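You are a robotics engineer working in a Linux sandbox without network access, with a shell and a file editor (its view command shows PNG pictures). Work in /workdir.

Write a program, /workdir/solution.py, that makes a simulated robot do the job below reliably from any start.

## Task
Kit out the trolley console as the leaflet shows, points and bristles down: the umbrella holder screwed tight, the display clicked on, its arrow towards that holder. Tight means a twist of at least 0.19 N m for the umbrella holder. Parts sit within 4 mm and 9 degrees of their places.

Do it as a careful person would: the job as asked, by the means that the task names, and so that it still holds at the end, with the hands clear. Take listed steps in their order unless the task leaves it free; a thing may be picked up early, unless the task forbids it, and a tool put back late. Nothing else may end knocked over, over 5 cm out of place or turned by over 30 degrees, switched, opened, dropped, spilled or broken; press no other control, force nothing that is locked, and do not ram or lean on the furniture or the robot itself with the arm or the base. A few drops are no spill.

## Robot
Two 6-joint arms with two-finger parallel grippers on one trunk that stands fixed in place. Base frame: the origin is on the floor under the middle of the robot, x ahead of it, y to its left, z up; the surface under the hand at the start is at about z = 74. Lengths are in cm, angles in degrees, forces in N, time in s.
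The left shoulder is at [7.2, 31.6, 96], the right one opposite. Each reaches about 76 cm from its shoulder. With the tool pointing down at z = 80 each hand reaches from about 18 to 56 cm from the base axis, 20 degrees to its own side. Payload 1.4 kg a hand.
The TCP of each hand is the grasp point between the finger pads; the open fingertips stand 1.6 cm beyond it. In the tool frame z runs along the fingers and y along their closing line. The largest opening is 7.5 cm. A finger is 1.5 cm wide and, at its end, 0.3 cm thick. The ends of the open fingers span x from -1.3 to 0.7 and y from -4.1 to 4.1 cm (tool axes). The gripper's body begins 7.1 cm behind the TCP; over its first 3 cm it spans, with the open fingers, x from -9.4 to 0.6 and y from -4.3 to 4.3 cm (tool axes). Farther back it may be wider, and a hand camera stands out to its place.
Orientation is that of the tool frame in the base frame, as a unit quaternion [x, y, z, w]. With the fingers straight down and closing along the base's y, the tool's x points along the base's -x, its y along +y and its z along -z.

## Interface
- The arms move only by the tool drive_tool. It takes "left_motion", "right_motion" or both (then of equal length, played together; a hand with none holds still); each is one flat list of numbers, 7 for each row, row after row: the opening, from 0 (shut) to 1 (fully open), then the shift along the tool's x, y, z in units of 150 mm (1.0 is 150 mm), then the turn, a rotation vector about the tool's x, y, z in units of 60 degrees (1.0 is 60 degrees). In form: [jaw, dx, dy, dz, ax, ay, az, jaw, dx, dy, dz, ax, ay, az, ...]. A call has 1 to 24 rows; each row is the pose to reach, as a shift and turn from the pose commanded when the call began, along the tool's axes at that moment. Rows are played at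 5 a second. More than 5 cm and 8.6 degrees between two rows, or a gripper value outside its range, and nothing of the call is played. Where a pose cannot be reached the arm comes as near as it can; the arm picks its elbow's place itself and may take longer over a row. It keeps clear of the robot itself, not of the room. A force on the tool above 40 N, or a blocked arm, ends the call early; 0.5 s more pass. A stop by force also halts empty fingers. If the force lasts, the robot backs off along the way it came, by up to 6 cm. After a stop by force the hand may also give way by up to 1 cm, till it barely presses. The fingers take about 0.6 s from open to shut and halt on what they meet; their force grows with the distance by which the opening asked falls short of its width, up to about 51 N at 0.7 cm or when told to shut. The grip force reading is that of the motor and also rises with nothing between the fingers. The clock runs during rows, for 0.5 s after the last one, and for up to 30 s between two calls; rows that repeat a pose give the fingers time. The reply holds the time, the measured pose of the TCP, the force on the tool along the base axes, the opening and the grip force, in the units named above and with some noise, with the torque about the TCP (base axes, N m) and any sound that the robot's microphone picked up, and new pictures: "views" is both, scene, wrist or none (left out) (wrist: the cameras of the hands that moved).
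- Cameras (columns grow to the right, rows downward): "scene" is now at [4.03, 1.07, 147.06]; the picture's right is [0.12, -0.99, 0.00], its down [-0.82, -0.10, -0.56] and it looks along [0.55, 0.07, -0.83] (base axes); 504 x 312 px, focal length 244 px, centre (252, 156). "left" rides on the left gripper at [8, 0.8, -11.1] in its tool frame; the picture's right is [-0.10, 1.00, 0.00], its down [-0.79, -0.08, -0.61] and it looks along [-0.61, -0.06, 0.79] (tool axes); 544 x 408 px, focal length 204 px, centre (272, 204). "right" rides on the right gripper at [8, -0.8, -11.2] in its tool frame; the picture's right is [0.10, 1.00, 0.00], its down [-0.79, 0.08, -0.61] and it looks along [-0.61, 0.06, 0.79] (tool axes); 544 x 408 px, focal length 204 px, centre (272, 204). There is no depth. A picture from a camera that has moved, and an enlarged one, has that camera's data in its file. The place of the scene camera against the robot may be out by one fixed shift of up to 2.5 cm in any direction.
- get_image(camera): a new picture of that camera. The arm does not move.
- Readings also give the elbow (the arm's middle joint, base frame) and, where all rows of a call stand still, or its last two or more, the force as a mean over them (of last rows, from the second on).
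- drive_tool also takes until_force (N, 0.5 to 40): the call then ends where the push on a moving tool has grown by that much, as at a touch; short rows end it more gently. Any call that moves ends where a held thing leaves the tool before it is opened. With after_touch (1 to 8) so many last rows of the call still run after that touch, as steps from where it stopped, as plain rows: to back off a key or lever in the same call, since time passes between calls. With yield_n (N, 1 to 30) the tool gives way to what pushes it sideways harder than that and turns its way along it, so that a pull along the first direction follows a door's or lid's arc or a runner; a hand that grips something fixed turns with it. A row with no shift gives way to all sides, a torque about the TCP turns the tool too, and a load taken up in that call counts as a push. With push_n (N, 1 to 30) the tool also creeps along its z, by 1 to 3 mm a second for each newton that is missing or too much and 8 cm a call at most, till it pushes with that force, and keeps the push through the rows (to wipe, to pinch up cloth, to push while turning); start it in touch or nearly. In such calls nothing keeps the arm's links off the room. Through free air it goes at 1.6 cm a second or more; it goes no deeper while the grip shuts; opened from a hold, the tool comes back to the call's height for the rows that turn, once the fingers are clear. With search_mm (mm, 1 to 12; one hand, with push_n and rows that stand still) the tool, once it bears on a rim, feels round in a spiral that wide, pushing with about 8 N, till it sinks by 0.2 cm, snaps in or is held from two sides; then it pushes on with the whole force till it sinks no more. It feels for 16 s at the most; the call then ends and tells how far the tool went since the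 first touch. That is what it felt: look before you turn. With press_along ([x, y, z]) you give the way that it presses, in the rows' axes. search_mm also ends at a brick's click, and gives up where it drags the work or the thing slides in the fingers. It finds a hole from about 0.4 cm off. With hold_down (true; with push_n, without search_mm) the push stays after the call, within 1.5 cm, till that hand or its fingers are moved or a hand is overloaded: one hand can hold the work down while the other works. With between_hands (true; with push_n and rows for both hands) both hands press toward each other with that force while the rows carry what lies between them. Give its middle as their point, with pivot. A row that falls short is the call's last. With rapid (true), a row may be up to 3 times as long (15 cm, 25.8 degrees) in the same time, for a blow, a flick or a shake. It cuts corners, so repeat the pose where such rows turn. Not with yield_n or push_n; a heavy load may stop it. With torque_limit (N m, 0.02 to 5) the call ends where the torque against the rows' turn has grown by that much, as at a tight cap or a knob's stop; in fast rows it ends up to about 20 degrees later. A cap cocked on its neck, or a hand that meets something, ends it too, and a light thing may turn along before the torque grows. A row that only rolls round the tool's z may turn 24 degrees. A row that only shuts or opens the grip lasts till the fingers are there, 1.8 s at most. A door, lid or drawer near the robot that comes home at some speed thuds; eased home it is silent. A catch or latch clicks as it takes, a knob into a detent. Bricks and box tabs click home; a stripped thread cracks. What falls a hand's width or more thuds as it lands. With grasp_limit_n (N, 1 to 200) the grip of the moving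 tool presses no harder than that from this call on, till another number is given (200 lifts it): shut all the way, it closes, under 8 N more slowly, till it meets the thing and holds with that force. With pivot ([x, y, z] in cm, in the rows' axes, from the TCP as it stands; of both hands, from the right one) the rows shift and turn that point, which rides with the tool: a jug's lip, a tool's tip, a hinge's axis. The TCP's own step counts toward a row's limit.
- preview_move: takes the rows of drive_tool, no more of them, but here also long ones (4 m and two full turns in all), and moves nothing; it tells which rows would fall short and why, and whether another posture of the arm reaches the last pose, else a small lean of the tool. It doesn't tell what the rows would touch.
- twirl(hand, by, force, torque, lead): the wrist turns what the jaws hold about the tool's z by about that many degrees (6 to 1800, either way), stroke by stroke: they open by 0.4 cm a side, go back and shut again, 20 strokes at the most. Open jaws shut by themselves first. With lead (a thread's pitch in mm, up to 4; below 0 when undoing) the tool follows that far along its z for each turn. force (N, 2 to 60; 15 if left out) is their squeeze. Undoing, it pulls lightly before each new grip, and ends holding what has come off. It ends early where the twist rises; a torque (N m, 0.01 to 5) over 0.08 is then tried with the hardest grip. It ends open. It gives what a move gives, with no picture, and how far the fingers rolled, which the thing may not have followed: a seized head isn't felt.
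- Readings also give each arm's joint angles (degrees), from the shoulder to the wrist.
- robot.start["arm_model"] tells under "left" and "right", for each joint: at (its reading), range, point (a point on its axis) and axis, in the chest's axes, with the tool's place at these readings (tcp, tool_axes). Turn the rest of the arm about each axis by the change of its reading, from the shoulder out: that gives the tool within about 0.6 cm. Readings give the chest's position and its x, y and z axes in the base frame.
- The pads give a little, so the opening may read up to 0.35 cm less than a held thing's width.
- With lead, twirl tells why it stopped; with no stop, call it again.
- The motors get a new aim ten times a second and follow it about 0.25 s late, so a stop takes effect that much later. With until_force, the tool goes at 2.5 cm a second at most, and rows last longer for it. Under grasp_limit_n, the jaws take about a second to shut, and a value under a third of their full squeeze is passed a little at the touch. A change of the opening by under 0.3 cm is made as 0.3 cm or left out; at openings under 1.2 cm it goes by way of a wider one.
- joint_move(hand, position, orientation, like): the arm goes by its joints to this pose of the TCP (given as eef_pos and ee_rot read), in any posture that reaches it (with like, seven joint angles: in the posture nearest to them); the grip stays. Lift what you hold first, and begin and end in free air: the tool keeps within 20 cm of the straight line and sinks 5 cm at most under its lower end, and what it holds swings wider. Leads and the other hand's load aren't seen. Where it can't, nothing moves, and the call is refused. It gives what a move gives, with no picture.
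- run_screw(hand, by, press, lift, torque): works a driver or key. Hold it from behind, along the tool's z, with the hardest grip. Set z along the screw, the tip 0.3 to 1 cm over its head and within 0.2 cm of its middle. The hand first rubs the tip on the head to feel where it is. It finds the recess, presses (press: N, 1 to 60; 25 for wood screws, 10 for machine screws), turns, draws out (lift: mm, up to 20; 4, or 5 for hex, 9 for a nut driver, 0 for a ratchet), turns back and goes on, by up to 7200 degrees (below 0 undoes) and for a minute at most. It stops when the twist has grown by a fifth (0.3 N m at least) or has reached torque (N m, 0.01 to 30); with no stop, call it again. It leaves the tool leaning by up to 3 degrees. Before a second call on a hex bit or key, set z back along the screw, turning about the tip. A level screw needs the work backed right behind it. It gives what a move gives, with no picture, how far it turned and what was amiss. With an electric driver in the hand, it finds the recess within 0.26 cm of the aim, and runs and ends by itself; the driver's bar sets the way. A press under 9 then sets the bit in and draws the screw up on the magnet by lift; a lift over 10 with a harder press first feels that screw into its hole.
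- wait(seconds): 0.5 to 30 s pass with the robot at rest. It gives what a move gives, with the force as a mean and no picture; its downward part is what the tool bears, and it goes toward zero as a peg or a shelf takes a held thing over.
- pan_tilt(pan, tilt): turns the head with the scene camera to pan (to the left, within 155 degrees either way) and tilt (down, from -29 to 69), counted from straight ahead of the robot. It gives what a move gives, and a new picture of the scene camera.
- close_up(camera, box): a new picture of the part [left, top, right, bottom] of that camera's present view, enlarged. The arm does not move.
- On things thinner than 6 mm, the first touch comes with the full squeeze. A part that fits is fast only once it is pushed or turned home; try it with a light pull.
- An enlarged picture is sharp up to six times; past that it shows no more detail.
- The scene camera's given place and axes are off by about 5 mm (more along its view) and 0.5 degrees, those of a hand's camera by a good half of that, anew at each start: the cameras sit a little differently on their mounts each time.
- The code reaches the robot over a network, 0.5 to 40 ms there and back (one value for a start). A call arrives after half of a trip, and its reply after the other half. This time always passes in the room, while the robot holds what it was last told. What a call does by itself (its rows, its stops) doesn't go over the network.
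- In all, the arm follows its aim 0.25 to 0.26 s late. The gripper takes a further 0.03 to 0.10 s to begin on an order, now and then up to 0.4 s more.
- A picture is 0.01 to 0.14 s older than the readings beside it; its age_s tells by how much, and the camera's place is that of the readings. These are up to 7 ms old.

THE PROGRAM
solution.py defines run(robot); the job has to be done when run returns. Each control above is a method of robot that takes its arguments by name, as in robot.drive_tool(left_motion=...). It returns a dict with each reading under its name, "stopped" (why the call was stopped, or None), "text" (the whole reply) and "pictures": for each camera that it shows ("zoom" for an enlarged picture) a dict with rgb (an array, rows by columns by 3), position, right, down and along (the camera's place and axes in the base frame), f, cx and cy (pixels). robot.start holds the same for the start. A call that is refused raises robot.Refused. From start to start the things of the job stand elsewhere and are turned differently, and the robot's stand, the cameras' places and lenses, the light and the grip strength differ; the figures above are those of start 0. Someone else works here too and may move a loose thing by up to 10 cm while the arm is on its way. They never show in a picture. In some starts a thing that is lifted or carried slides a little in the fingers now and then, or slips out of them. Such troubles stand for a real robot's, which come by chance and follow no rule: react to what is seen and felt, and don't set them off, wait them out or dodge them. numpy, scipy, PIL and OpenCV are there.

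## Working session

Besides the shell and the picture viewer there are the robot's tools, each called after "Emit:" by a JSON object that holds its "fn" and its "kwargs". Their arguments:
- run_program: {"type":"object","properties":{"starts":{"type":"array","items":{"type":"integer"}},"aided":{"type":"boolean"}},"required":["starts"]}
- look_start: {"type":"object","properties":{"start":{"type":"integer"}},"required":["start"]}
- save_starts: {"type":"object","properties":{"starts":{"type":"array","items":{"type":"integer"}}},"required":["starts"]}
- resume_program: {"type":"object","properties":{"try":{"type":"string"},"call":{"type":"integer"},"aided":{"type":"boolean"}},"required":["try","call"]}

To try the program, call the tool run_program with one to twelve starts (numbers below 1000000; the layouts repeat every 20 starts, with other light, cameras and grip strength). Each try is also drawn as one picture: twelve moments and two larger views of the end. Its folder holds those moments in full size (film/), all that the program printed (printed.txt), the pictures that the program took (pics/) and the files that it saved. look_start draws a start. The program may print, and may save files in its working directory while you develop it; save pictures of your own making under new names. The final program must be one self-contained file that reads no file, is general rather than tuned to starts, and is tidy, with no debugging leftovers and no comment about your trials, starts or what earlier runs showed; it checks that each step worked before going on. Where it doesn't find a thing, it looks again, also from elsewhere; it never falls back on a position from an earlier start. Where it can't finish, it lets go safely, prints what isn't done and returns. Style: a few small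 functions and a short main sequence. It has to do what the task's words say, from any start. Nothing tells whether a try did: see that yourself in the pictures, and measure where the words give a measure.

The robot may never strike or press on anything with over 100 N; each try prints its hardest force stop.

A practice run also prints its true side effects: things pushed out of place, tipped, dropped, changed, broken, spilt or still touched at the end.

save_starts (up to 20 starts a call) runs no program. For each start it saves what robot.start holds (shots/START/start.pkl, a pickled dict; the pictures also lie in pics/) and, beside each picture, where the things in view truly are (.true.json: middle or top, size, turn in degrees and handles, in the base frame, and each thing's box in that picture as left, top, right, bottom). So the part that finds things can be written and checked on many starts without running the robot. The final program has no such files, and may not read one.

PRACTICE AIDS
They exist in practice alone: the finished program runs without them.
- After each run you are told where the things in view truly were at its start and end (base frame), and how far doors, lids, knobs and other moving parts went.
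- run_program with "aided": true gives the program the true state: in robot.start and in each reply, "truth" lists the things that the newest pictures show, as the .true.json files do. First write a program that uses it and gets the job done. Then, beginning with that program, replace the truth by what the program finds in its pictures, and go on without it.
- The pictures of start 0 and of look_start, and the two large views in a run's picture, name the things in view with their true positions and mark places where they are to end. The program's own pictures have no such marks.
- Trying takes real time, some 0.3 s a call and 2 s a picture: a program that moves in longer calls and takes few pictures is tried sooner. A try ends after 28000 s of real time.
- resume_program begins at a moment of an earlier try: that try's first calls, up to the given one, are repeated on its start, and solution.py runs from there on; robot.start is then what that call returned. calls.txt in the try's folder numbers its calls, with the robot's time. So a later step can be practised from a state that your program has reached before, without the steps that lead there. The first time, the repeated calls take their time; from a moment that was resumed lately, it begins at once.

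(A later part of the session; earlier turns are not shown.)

View /workdir/pics/a.png

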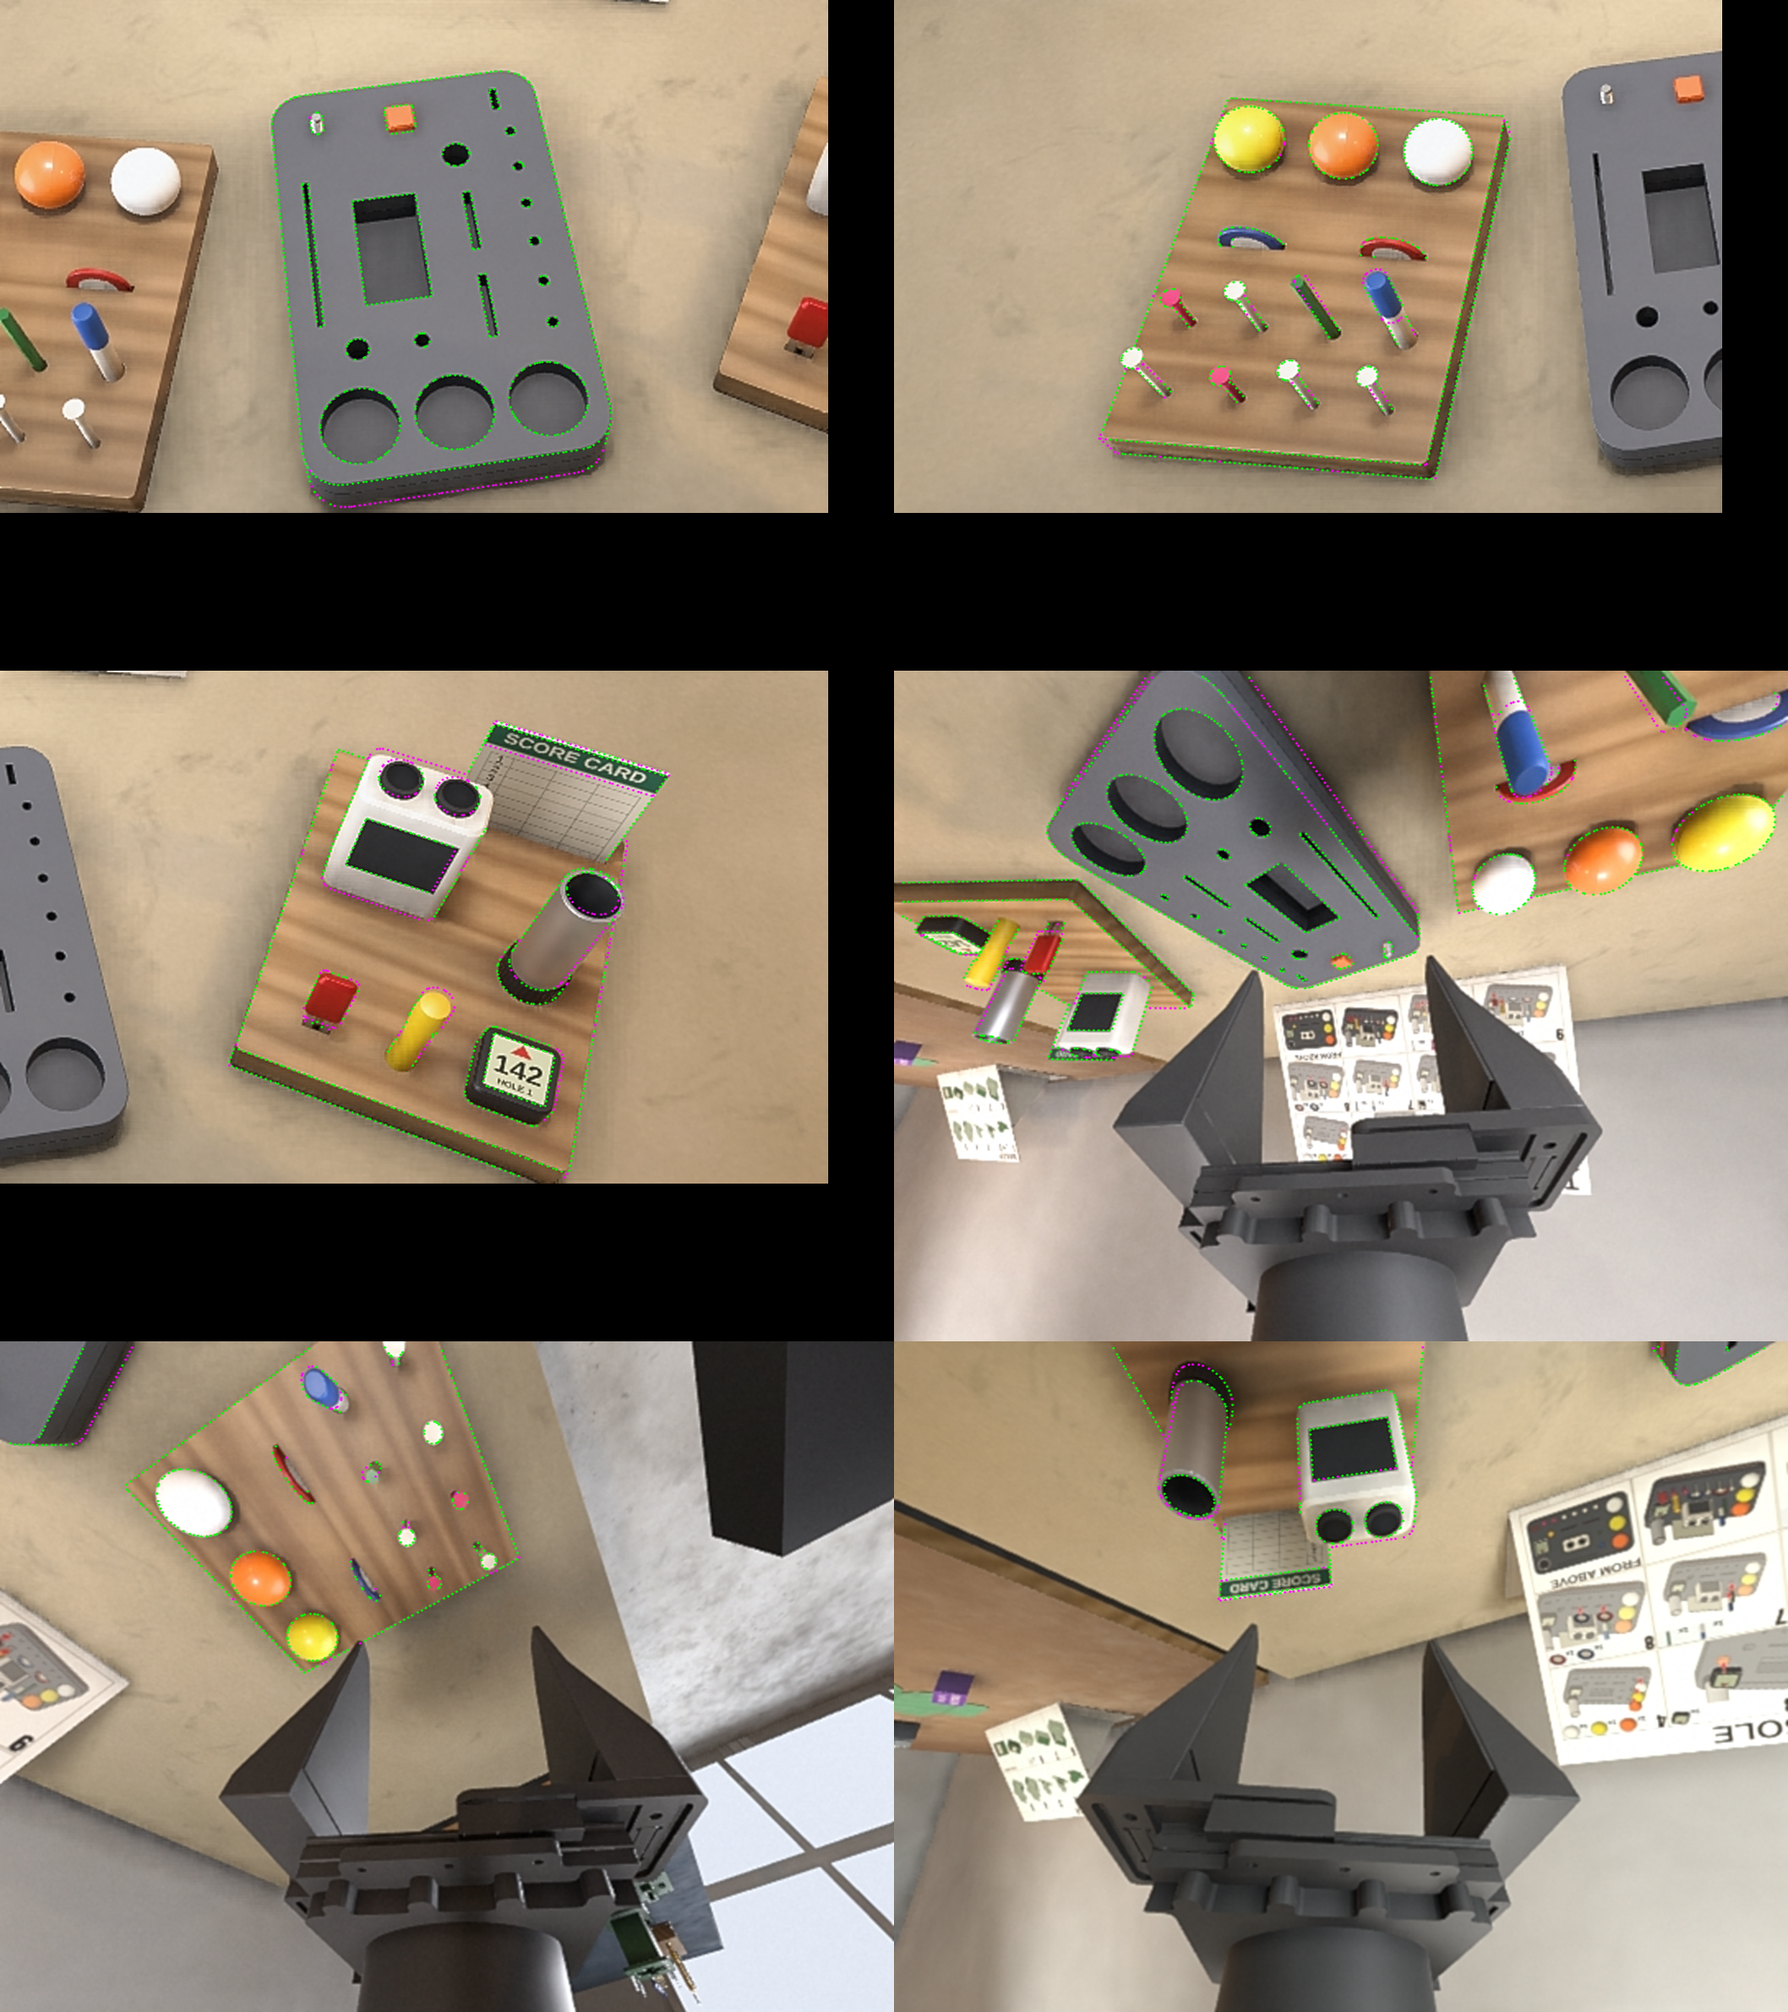

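```bash
cd /workdir && ls -la . src runs | head -80 && cat src/a_geometry.py src/b_shapes.py
```

```text
.:
total 18400
drwxr-xr-x  7 agent agent     4096 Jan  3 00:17 .
drwxr-xr-x 22 root  root      4096 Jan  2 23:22 ..
-rw-r--r--  1 agent agent      720 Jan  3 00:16 dev.py
-rw-r--r--  1 agent agent 18772932 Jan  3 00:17 fits.pkl
-rw-r--r--  1 agent agent      595 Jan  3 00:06 mm.py
-rw-r--r--  1 agent agent      999 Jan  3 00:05 mont.py
drwxr-xr-x  2 agent agent     4096 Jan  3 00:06 pics
drwxr-xr-x 19 agent agent     4096 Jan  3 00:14 runs
drwxr-xr-x 22 agent agent     4096 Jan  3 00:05 shots
-rw-r--r--  1 agent agent     5934 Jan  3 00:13 solution.py
drwxr-xr-x  2 agent agent     4096 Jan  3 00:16 src
drwxr-xr-x  3 agent agent     4096 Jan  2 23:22 start0
-rw-r--r--  1 agent agent      566 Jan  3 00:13 t1.py
-rw-r--r--  1 agent agent     1781 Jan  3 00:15 t2.py
-rw-r--r--  1 agent agent      403 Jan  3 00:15 t3.py
-rw-r--r--  1 agent agent     1422 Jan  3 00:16 t4.py

runs:
total 76
drwxr-xr-x 19 agent agent 4096 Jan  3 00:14 .
drwxr-xr-x  7 agent agent 4096 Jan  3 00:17 ..
drwxr-xr-x  4 agent agent 4096 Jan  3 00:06 002_start10
drwxr-xr-x  4 agent agent 4096 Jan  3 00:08 003_start0
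drwxr-xr-x  4 agent agent 4096 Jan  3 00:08 003_start12
drwxr-xr-x  4 agent agent 4096 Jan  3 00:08 003_start13
drwxr-xr-x  4 agent agent 4096 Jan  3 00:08 003_start6
drwxr-xr-x  4 agent agent 4096 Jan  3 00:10 004_start13
drwxr-xr-x  4 agent agent 4096 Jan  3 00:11 005_start13
drwxr-xr-x  4 agent agent 4096 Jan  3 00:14 006_start0
drwxr-xr-x  4 agent agent 4096 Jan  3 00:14 006_start1
drwxr-xr-x  4 agent agent 4096 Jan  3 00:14 006_start2
drwxr-xr-x  4 agent agent 4096 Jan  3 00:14 006_start3
drwxr-xr-x  4 agent agent 4096 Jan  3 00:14 006_start4
drwxr-xr-x  4 agent agent 4096 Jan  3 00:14 006_start5
drwxr-xr-x  4 agent agent 4096 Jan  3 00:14 006_start6
drwxr-xr-x  4 agent agent 4096 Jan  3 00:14 006_start7
drwxr-xr-x  4 agent agent 4096 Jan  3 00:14 006_start8
drwxr-xr-x  4 agent agent 4096 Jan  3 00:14 006_start9

src:
total 44
drwxr-xr-x 2 agent agent 4096 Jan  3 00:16 .
drwxr-xr-x 7 agent agent 4096 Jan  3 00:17 ..
-rw-r--r-- 1 agent agent 4018 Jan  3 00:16 a_geometry.py
-rw-r--r-- 1 agent agent 4795 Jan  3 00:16 b_shapes.py
-rw-r--r-- 1 agent agent 4878 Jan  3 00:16 c_kit.py
-rw-r--r-- 1 agent agent 9597 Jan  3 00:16 d_vision.py
-rw-r--r-- 1 agent agent 1824 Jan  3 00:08 exp0.py
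import cv2
import numpy as np
from scipy.spatial import ConvexHull
from scipy.spatial.transform import Rotation

TABLE = 74.0
UP = np.array([0.0, 0.0, 1.0])


# ---------------------------------------------------------------- poses (4 x 4, cm and degrees)

def pose(at=(0, 0, 0), yaw=0.0, pitch=0.0, roll=0.0):
    """The pose turned about z, then y, then x; any of the arguments may be an array."""
    angles = np.stack(np.broadcast_arrays(yaw, pitch, roll, np.asarray(at)[..., 0])[:3], -1)
    T = np.zeros(angles.shape[:-1] + (4, 4))
    T[..., :3, :3] = Rotation.from_euler("ZYX", angles.reshape(-1, 3), True).as_matrix().reshape(T.shape[:-2] + (3, 3))
    T[..., :3, 3] = at
    T[..., 3, 3] = 1
    return T


inv = np.linalg.inv


def norm(v):
    return np.linalg.norm(v, axis=-1)


def unit(v):
    return v / (norm(v)[..., None] + 1e-12)


def wrap(angle):
    return (angle + 180) % 360 - 180


def carry(T, points):
    """The points (n x 3) in the frame in which T is given."""
    return np.asarray(points) @ np.swapaxes(T[..., :3, :3], -1, -2) + T[..., None, :3, 3]


def shifted(T, by):
    return pose(by) @ T


def yaw_of(T):
    return np.degrees(np.arctan2(T[..., 1, 0], T[..., 0, 0]))


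def step(x):
    """The pose for six numbers: a shift and a rotation vector in radians."""
    T = np.eye(4)
    T[:3, :3], T[:3, 3] = Rotation.from_rotvec(x[3:]).as_matrix(), x[:3]
    return T


def step_between(A, B):
    D = inv(A) @ B
    return np.r_[D[:3, 3], Rotation.from_matrix(D[:3, :3]).as_rotvec()]


def gap_between(A, B):
    """How far two poses lie apart, in cm and in degrees."""
    x = step_between(A, B)
    return norm(x[:3]), np.degrees(norm(x[3:]))


# ---------------------------------------------------------------- the arms' links

SHOULDER = {"left": np.array([6.0, 30.0, 96.0]), "right": np.array([6.0, -30.0, 96.0])}
SHOULDER_OUT, UPPER_ARM, FOREARM, FOREARM_RISE, WRIST, PALM, PALM_OUT = 2.0, 26.4, 25.22, 13.76, 7.4, 16.65, 4.4
JOINT_RANGE = np.array([[-140, 140], [-40, 118], [24, 175], [-88, 88], [-80, 80], [-118, 118]], float)


def links(side, q):
    """The frames of shoulder, elbow, wrist, palm and tool for six joint angles."""
    q = np.moveaxis(np.asarray(q, float), -1, 0)
    shoulder = pose(SHOULDER[side], q[0]) @ pose([SHOULDER_OUT, 0, 0], pitch=q[1])
    elbow = shoulder @ pose([0, 0, UPPER_ARM], pitch=q[2] - FOREARM_RISE)
    wrist = elbow @ pose([0, 0, FOREARM], pitch=q[3] + FOREARM_RISE)
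    palm = wrist @ pose([0, 0, WRIST], roll=q[4])
    return shoulder, elbow, wrist, palm, palm @ pose(yaw=q[5]) @ pose([PALM_OUT, 0, PALM])


def joints(side, T):
    """The joint angles for tool poses, and by how many degrees they keep off their ends."""
    x, z = T[..., :3, 0], T[..., :3, 2]
    palm = T[..., :3, 3] - PALM * z - PALM_OUT * x - SHOULDER[side]
    out = unit(palm * [1, 1, 0])
    across = np.cross(UP, out)
    dip = np.arctan2((z * out).sum(-1), z[..., 2])
    far = norm(palm[..., :2]) - WRIST * np.sin(dip) - SHOULDER_OUT
    high = palm[..., 2] - WRIST * np.cos(dip)
    stretch = (far ** 2 + high ** 2 - UPPER_ARM ** 2 - FOREARM ** 2) / (2 * UPPER_ARM * FOREARM)
    bend = np.arccos(np.clip(stretch, -1, 1))
    lean = np.arctan2(far, high) - np.arctan2(FOREARM * np.sin(bend), UPPER_ARM + FOREARM * np.cos(bend))
    unrolled = np.cos(dip)[..., None] * out - np.sin(dip)[..., None] * UP
    roll = np.arctan2((np.cross(unrolled, x) * z).sum(-1), (unrolled * x).sum(-1))
    swing = -np.arcsin(np.clip((z * across).sum(-1), -1, 1))
    q = np.stack([np.arctan2(out[..., 1], out[..., 0]), lean, bend, dip - lean - bend, swing, roll], -1)
    q = wrap(np.degrees(q) + [0, 0, FOREARM_RISE, -FOREARM_RISE, 0, 0])
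    slack = np.minimum(q - JOINT_RANGE[:, 0], JOINT_RANGE[:, 1] - q).min(-1)
    return q, slack - 100 * np.maximum(stretch - 1, 0)


def tool_pose(at, heading, lean=0.0):
    """Fingers down, the camera on the side opposite to the heading, the tips leaning out along it."""
    return pose(at, heading, 180 - np.asarray(lean))


# ---------------------------------------------------------------- shapes, built from convex solids

def tints(rgb):
    """Brightness and two measures of colour that shading leaves alone."""
    r, g, b = np.moveaxis(np.asarray(rgb, np.float32), -1, 0)
    total = r + g + b + 60
    return np.stack([0.3 * r + 0.59 * g + 0.11 * b + 20, 4 * (r - g) / total, 4 * (g - b) / total], -1)


class Solid:
    """A convex piece in one colour; one without a colour only hides things or is in the way."""

    def __init__(self, points, colour=None):
        hull = ConvexHull(points)
        self.points = hull.points[hull.vertices]
        self.middle = (self.points.min(0) + self.points.max(0)) / 2
        self.radius = norm(self.points - self.middle).max()
        self.tint = np.full(3, np.nan) if colour is None else tints(colour)
        self.planes, plane_of = np.unique(hull.equations.round(5) + 0.0, axis=0, return_inverse=True)
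        ends = np.stack([np.roll(hull.simplices, -1, 1), np.roll(hull.simplices, -2, 1)], -1).reshape(-1, 2)
        sides = np.stack([np.repeat(plane_of, 3), plane_of[hull.neighbors].ravel()], -1)
        ends, sides = hull.points[ends[sides[:, 0] < sides[:, 1]]], sides[sides[:, 0] < sides[:, 1]]
        cuts = np.ceil(norm(ends[:, 1] - ends[:, 0]) / 0.15).astype(int)
        self.edge_sides = np.repeat(sides, cuts, 0)
        self.edge_runs = np.repeat((ends[:, 1] - ends[:, 0]) / cuts[:, None], cuts, 0)
        counts = np.arange(cuts.sum()) - np.repeat(np.cumsum(cuts) - cuts, cuts) + 0.5
        self.edge_points = np.repeat(ends[:, 0], cuts, 0) + counts[:, None] * self.edge_runs

    def outline(self, eye):
        """Points of the outline as seen from the eye, their edges, and the outward directions."""
        facing = self.planes @ np.r_[eye, 1] > 0
        on = facing[self.edge_sides[:, 0]] != facing[self.edge_sides[:, 1]]
        points, runs = self.edge_points[on], self.edge_runs[on]
        outward = np.cross(points - eye, runs)
        return points, runs, outward * np.sign(outward @ (eye - self.points.mean(0)))[:, None]

    def depth(self, eye, rays):
        """How far unit rays from the eye run before they meet the solid."""
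        depth = np.full(len(rays), np.inf)
        near = norm(self.middle - eye) ** 2 - (rays @ (self.middle - eye)) ** 2 < self.radius ** 2
        if near.any():
            slope = rays[near] @ self.planes[:, :3].T + 1e-12
            cut = -(self.planes @ np.r_[eye, 1]) / slope
            enter, leave = np.where(slope < 0, cut, -np.inf).max(1), np.where(slope > 0, cut, np.inf).min(1)
            depth[near] = np.where((enter < leave) & (enter > 0), enter, np.inf)
        return depth

    def distance(self, points, most):
        """Roughly how far points lie outside the solid, counted up to `most`."""
        distance = np.full(len(points), float(most))
        near = ((points > self.points.min(0) - most) & (points < self.points.max(0) + most)).all(1)
        distance[near] = (points[near] @ self.planes[:, :3].T + self.planes[:, 3]).max(1, initial=-np.inf)
        return np.minimum(distance, most)


def turned(profile, colour=None, at=(0, 0), sides=24):
    """A round solid from (radius, height) pairs."""
    a = np.linspace(0, 2 * np.pi, sides, endpoint=False)
    return Solid(np.vstack([np.c_[at[0] + r * np.cos(a), at[1] + r * np.sin(a), z + 0 * a] for r, z in profile]), colour)


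def rod(width, low, high, colour=None, at=(0, 0), sides=24):
    return turned([(width / 2, low), (width / 2, high)], colour, at, sides)


def slab(long, wide, low, high, colour=None, at=(0, 0), corner=0.0):
    """A box with rounded upright edges."""
    a = np.radians(np.concatenate([np.linspace(0.1, 89.9, 8) + 90 * k for k in range(4)]))
    x = at[0] + corner * np.cos(a) + np.sign(np.cos(a)) * (long / 2 - corner)
    y = at[1] + corner * np.sin(a) + np.sign(np.sin(a)) * (wide / 2 - corner)
    return Solid(np.vstack([np.c_[x, y, z + 0 * a] for z in (low, high)]), colour)


def disc(width, thick, height, colour):
    """A disc that stands on its rim."""
    return Solid(carry(pose([0, 0, height], roll=90), rod(width, -thick / 2, thick / 2, sides=36).points), colour)


class Thing:
    """Solids that move together; the pose is kept relative to what the thing stands on or is held by."""

    def __init__(self, name, solids, local=None, parent=None):
        self.name, self.solids, self.local, self.parent = name, solids, local, parent

    @property
    def pose(self):
        return self.local if self.parent is None else self.parent.pose @ self.local

    @pose.setter
    def pose(self, T):
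        self.local = T if self.parent is None else inv(self.parent.pose) @ T

    def attach(self, parent):
        T = self.pose
        self.parent = parent
        self.pose = T
```

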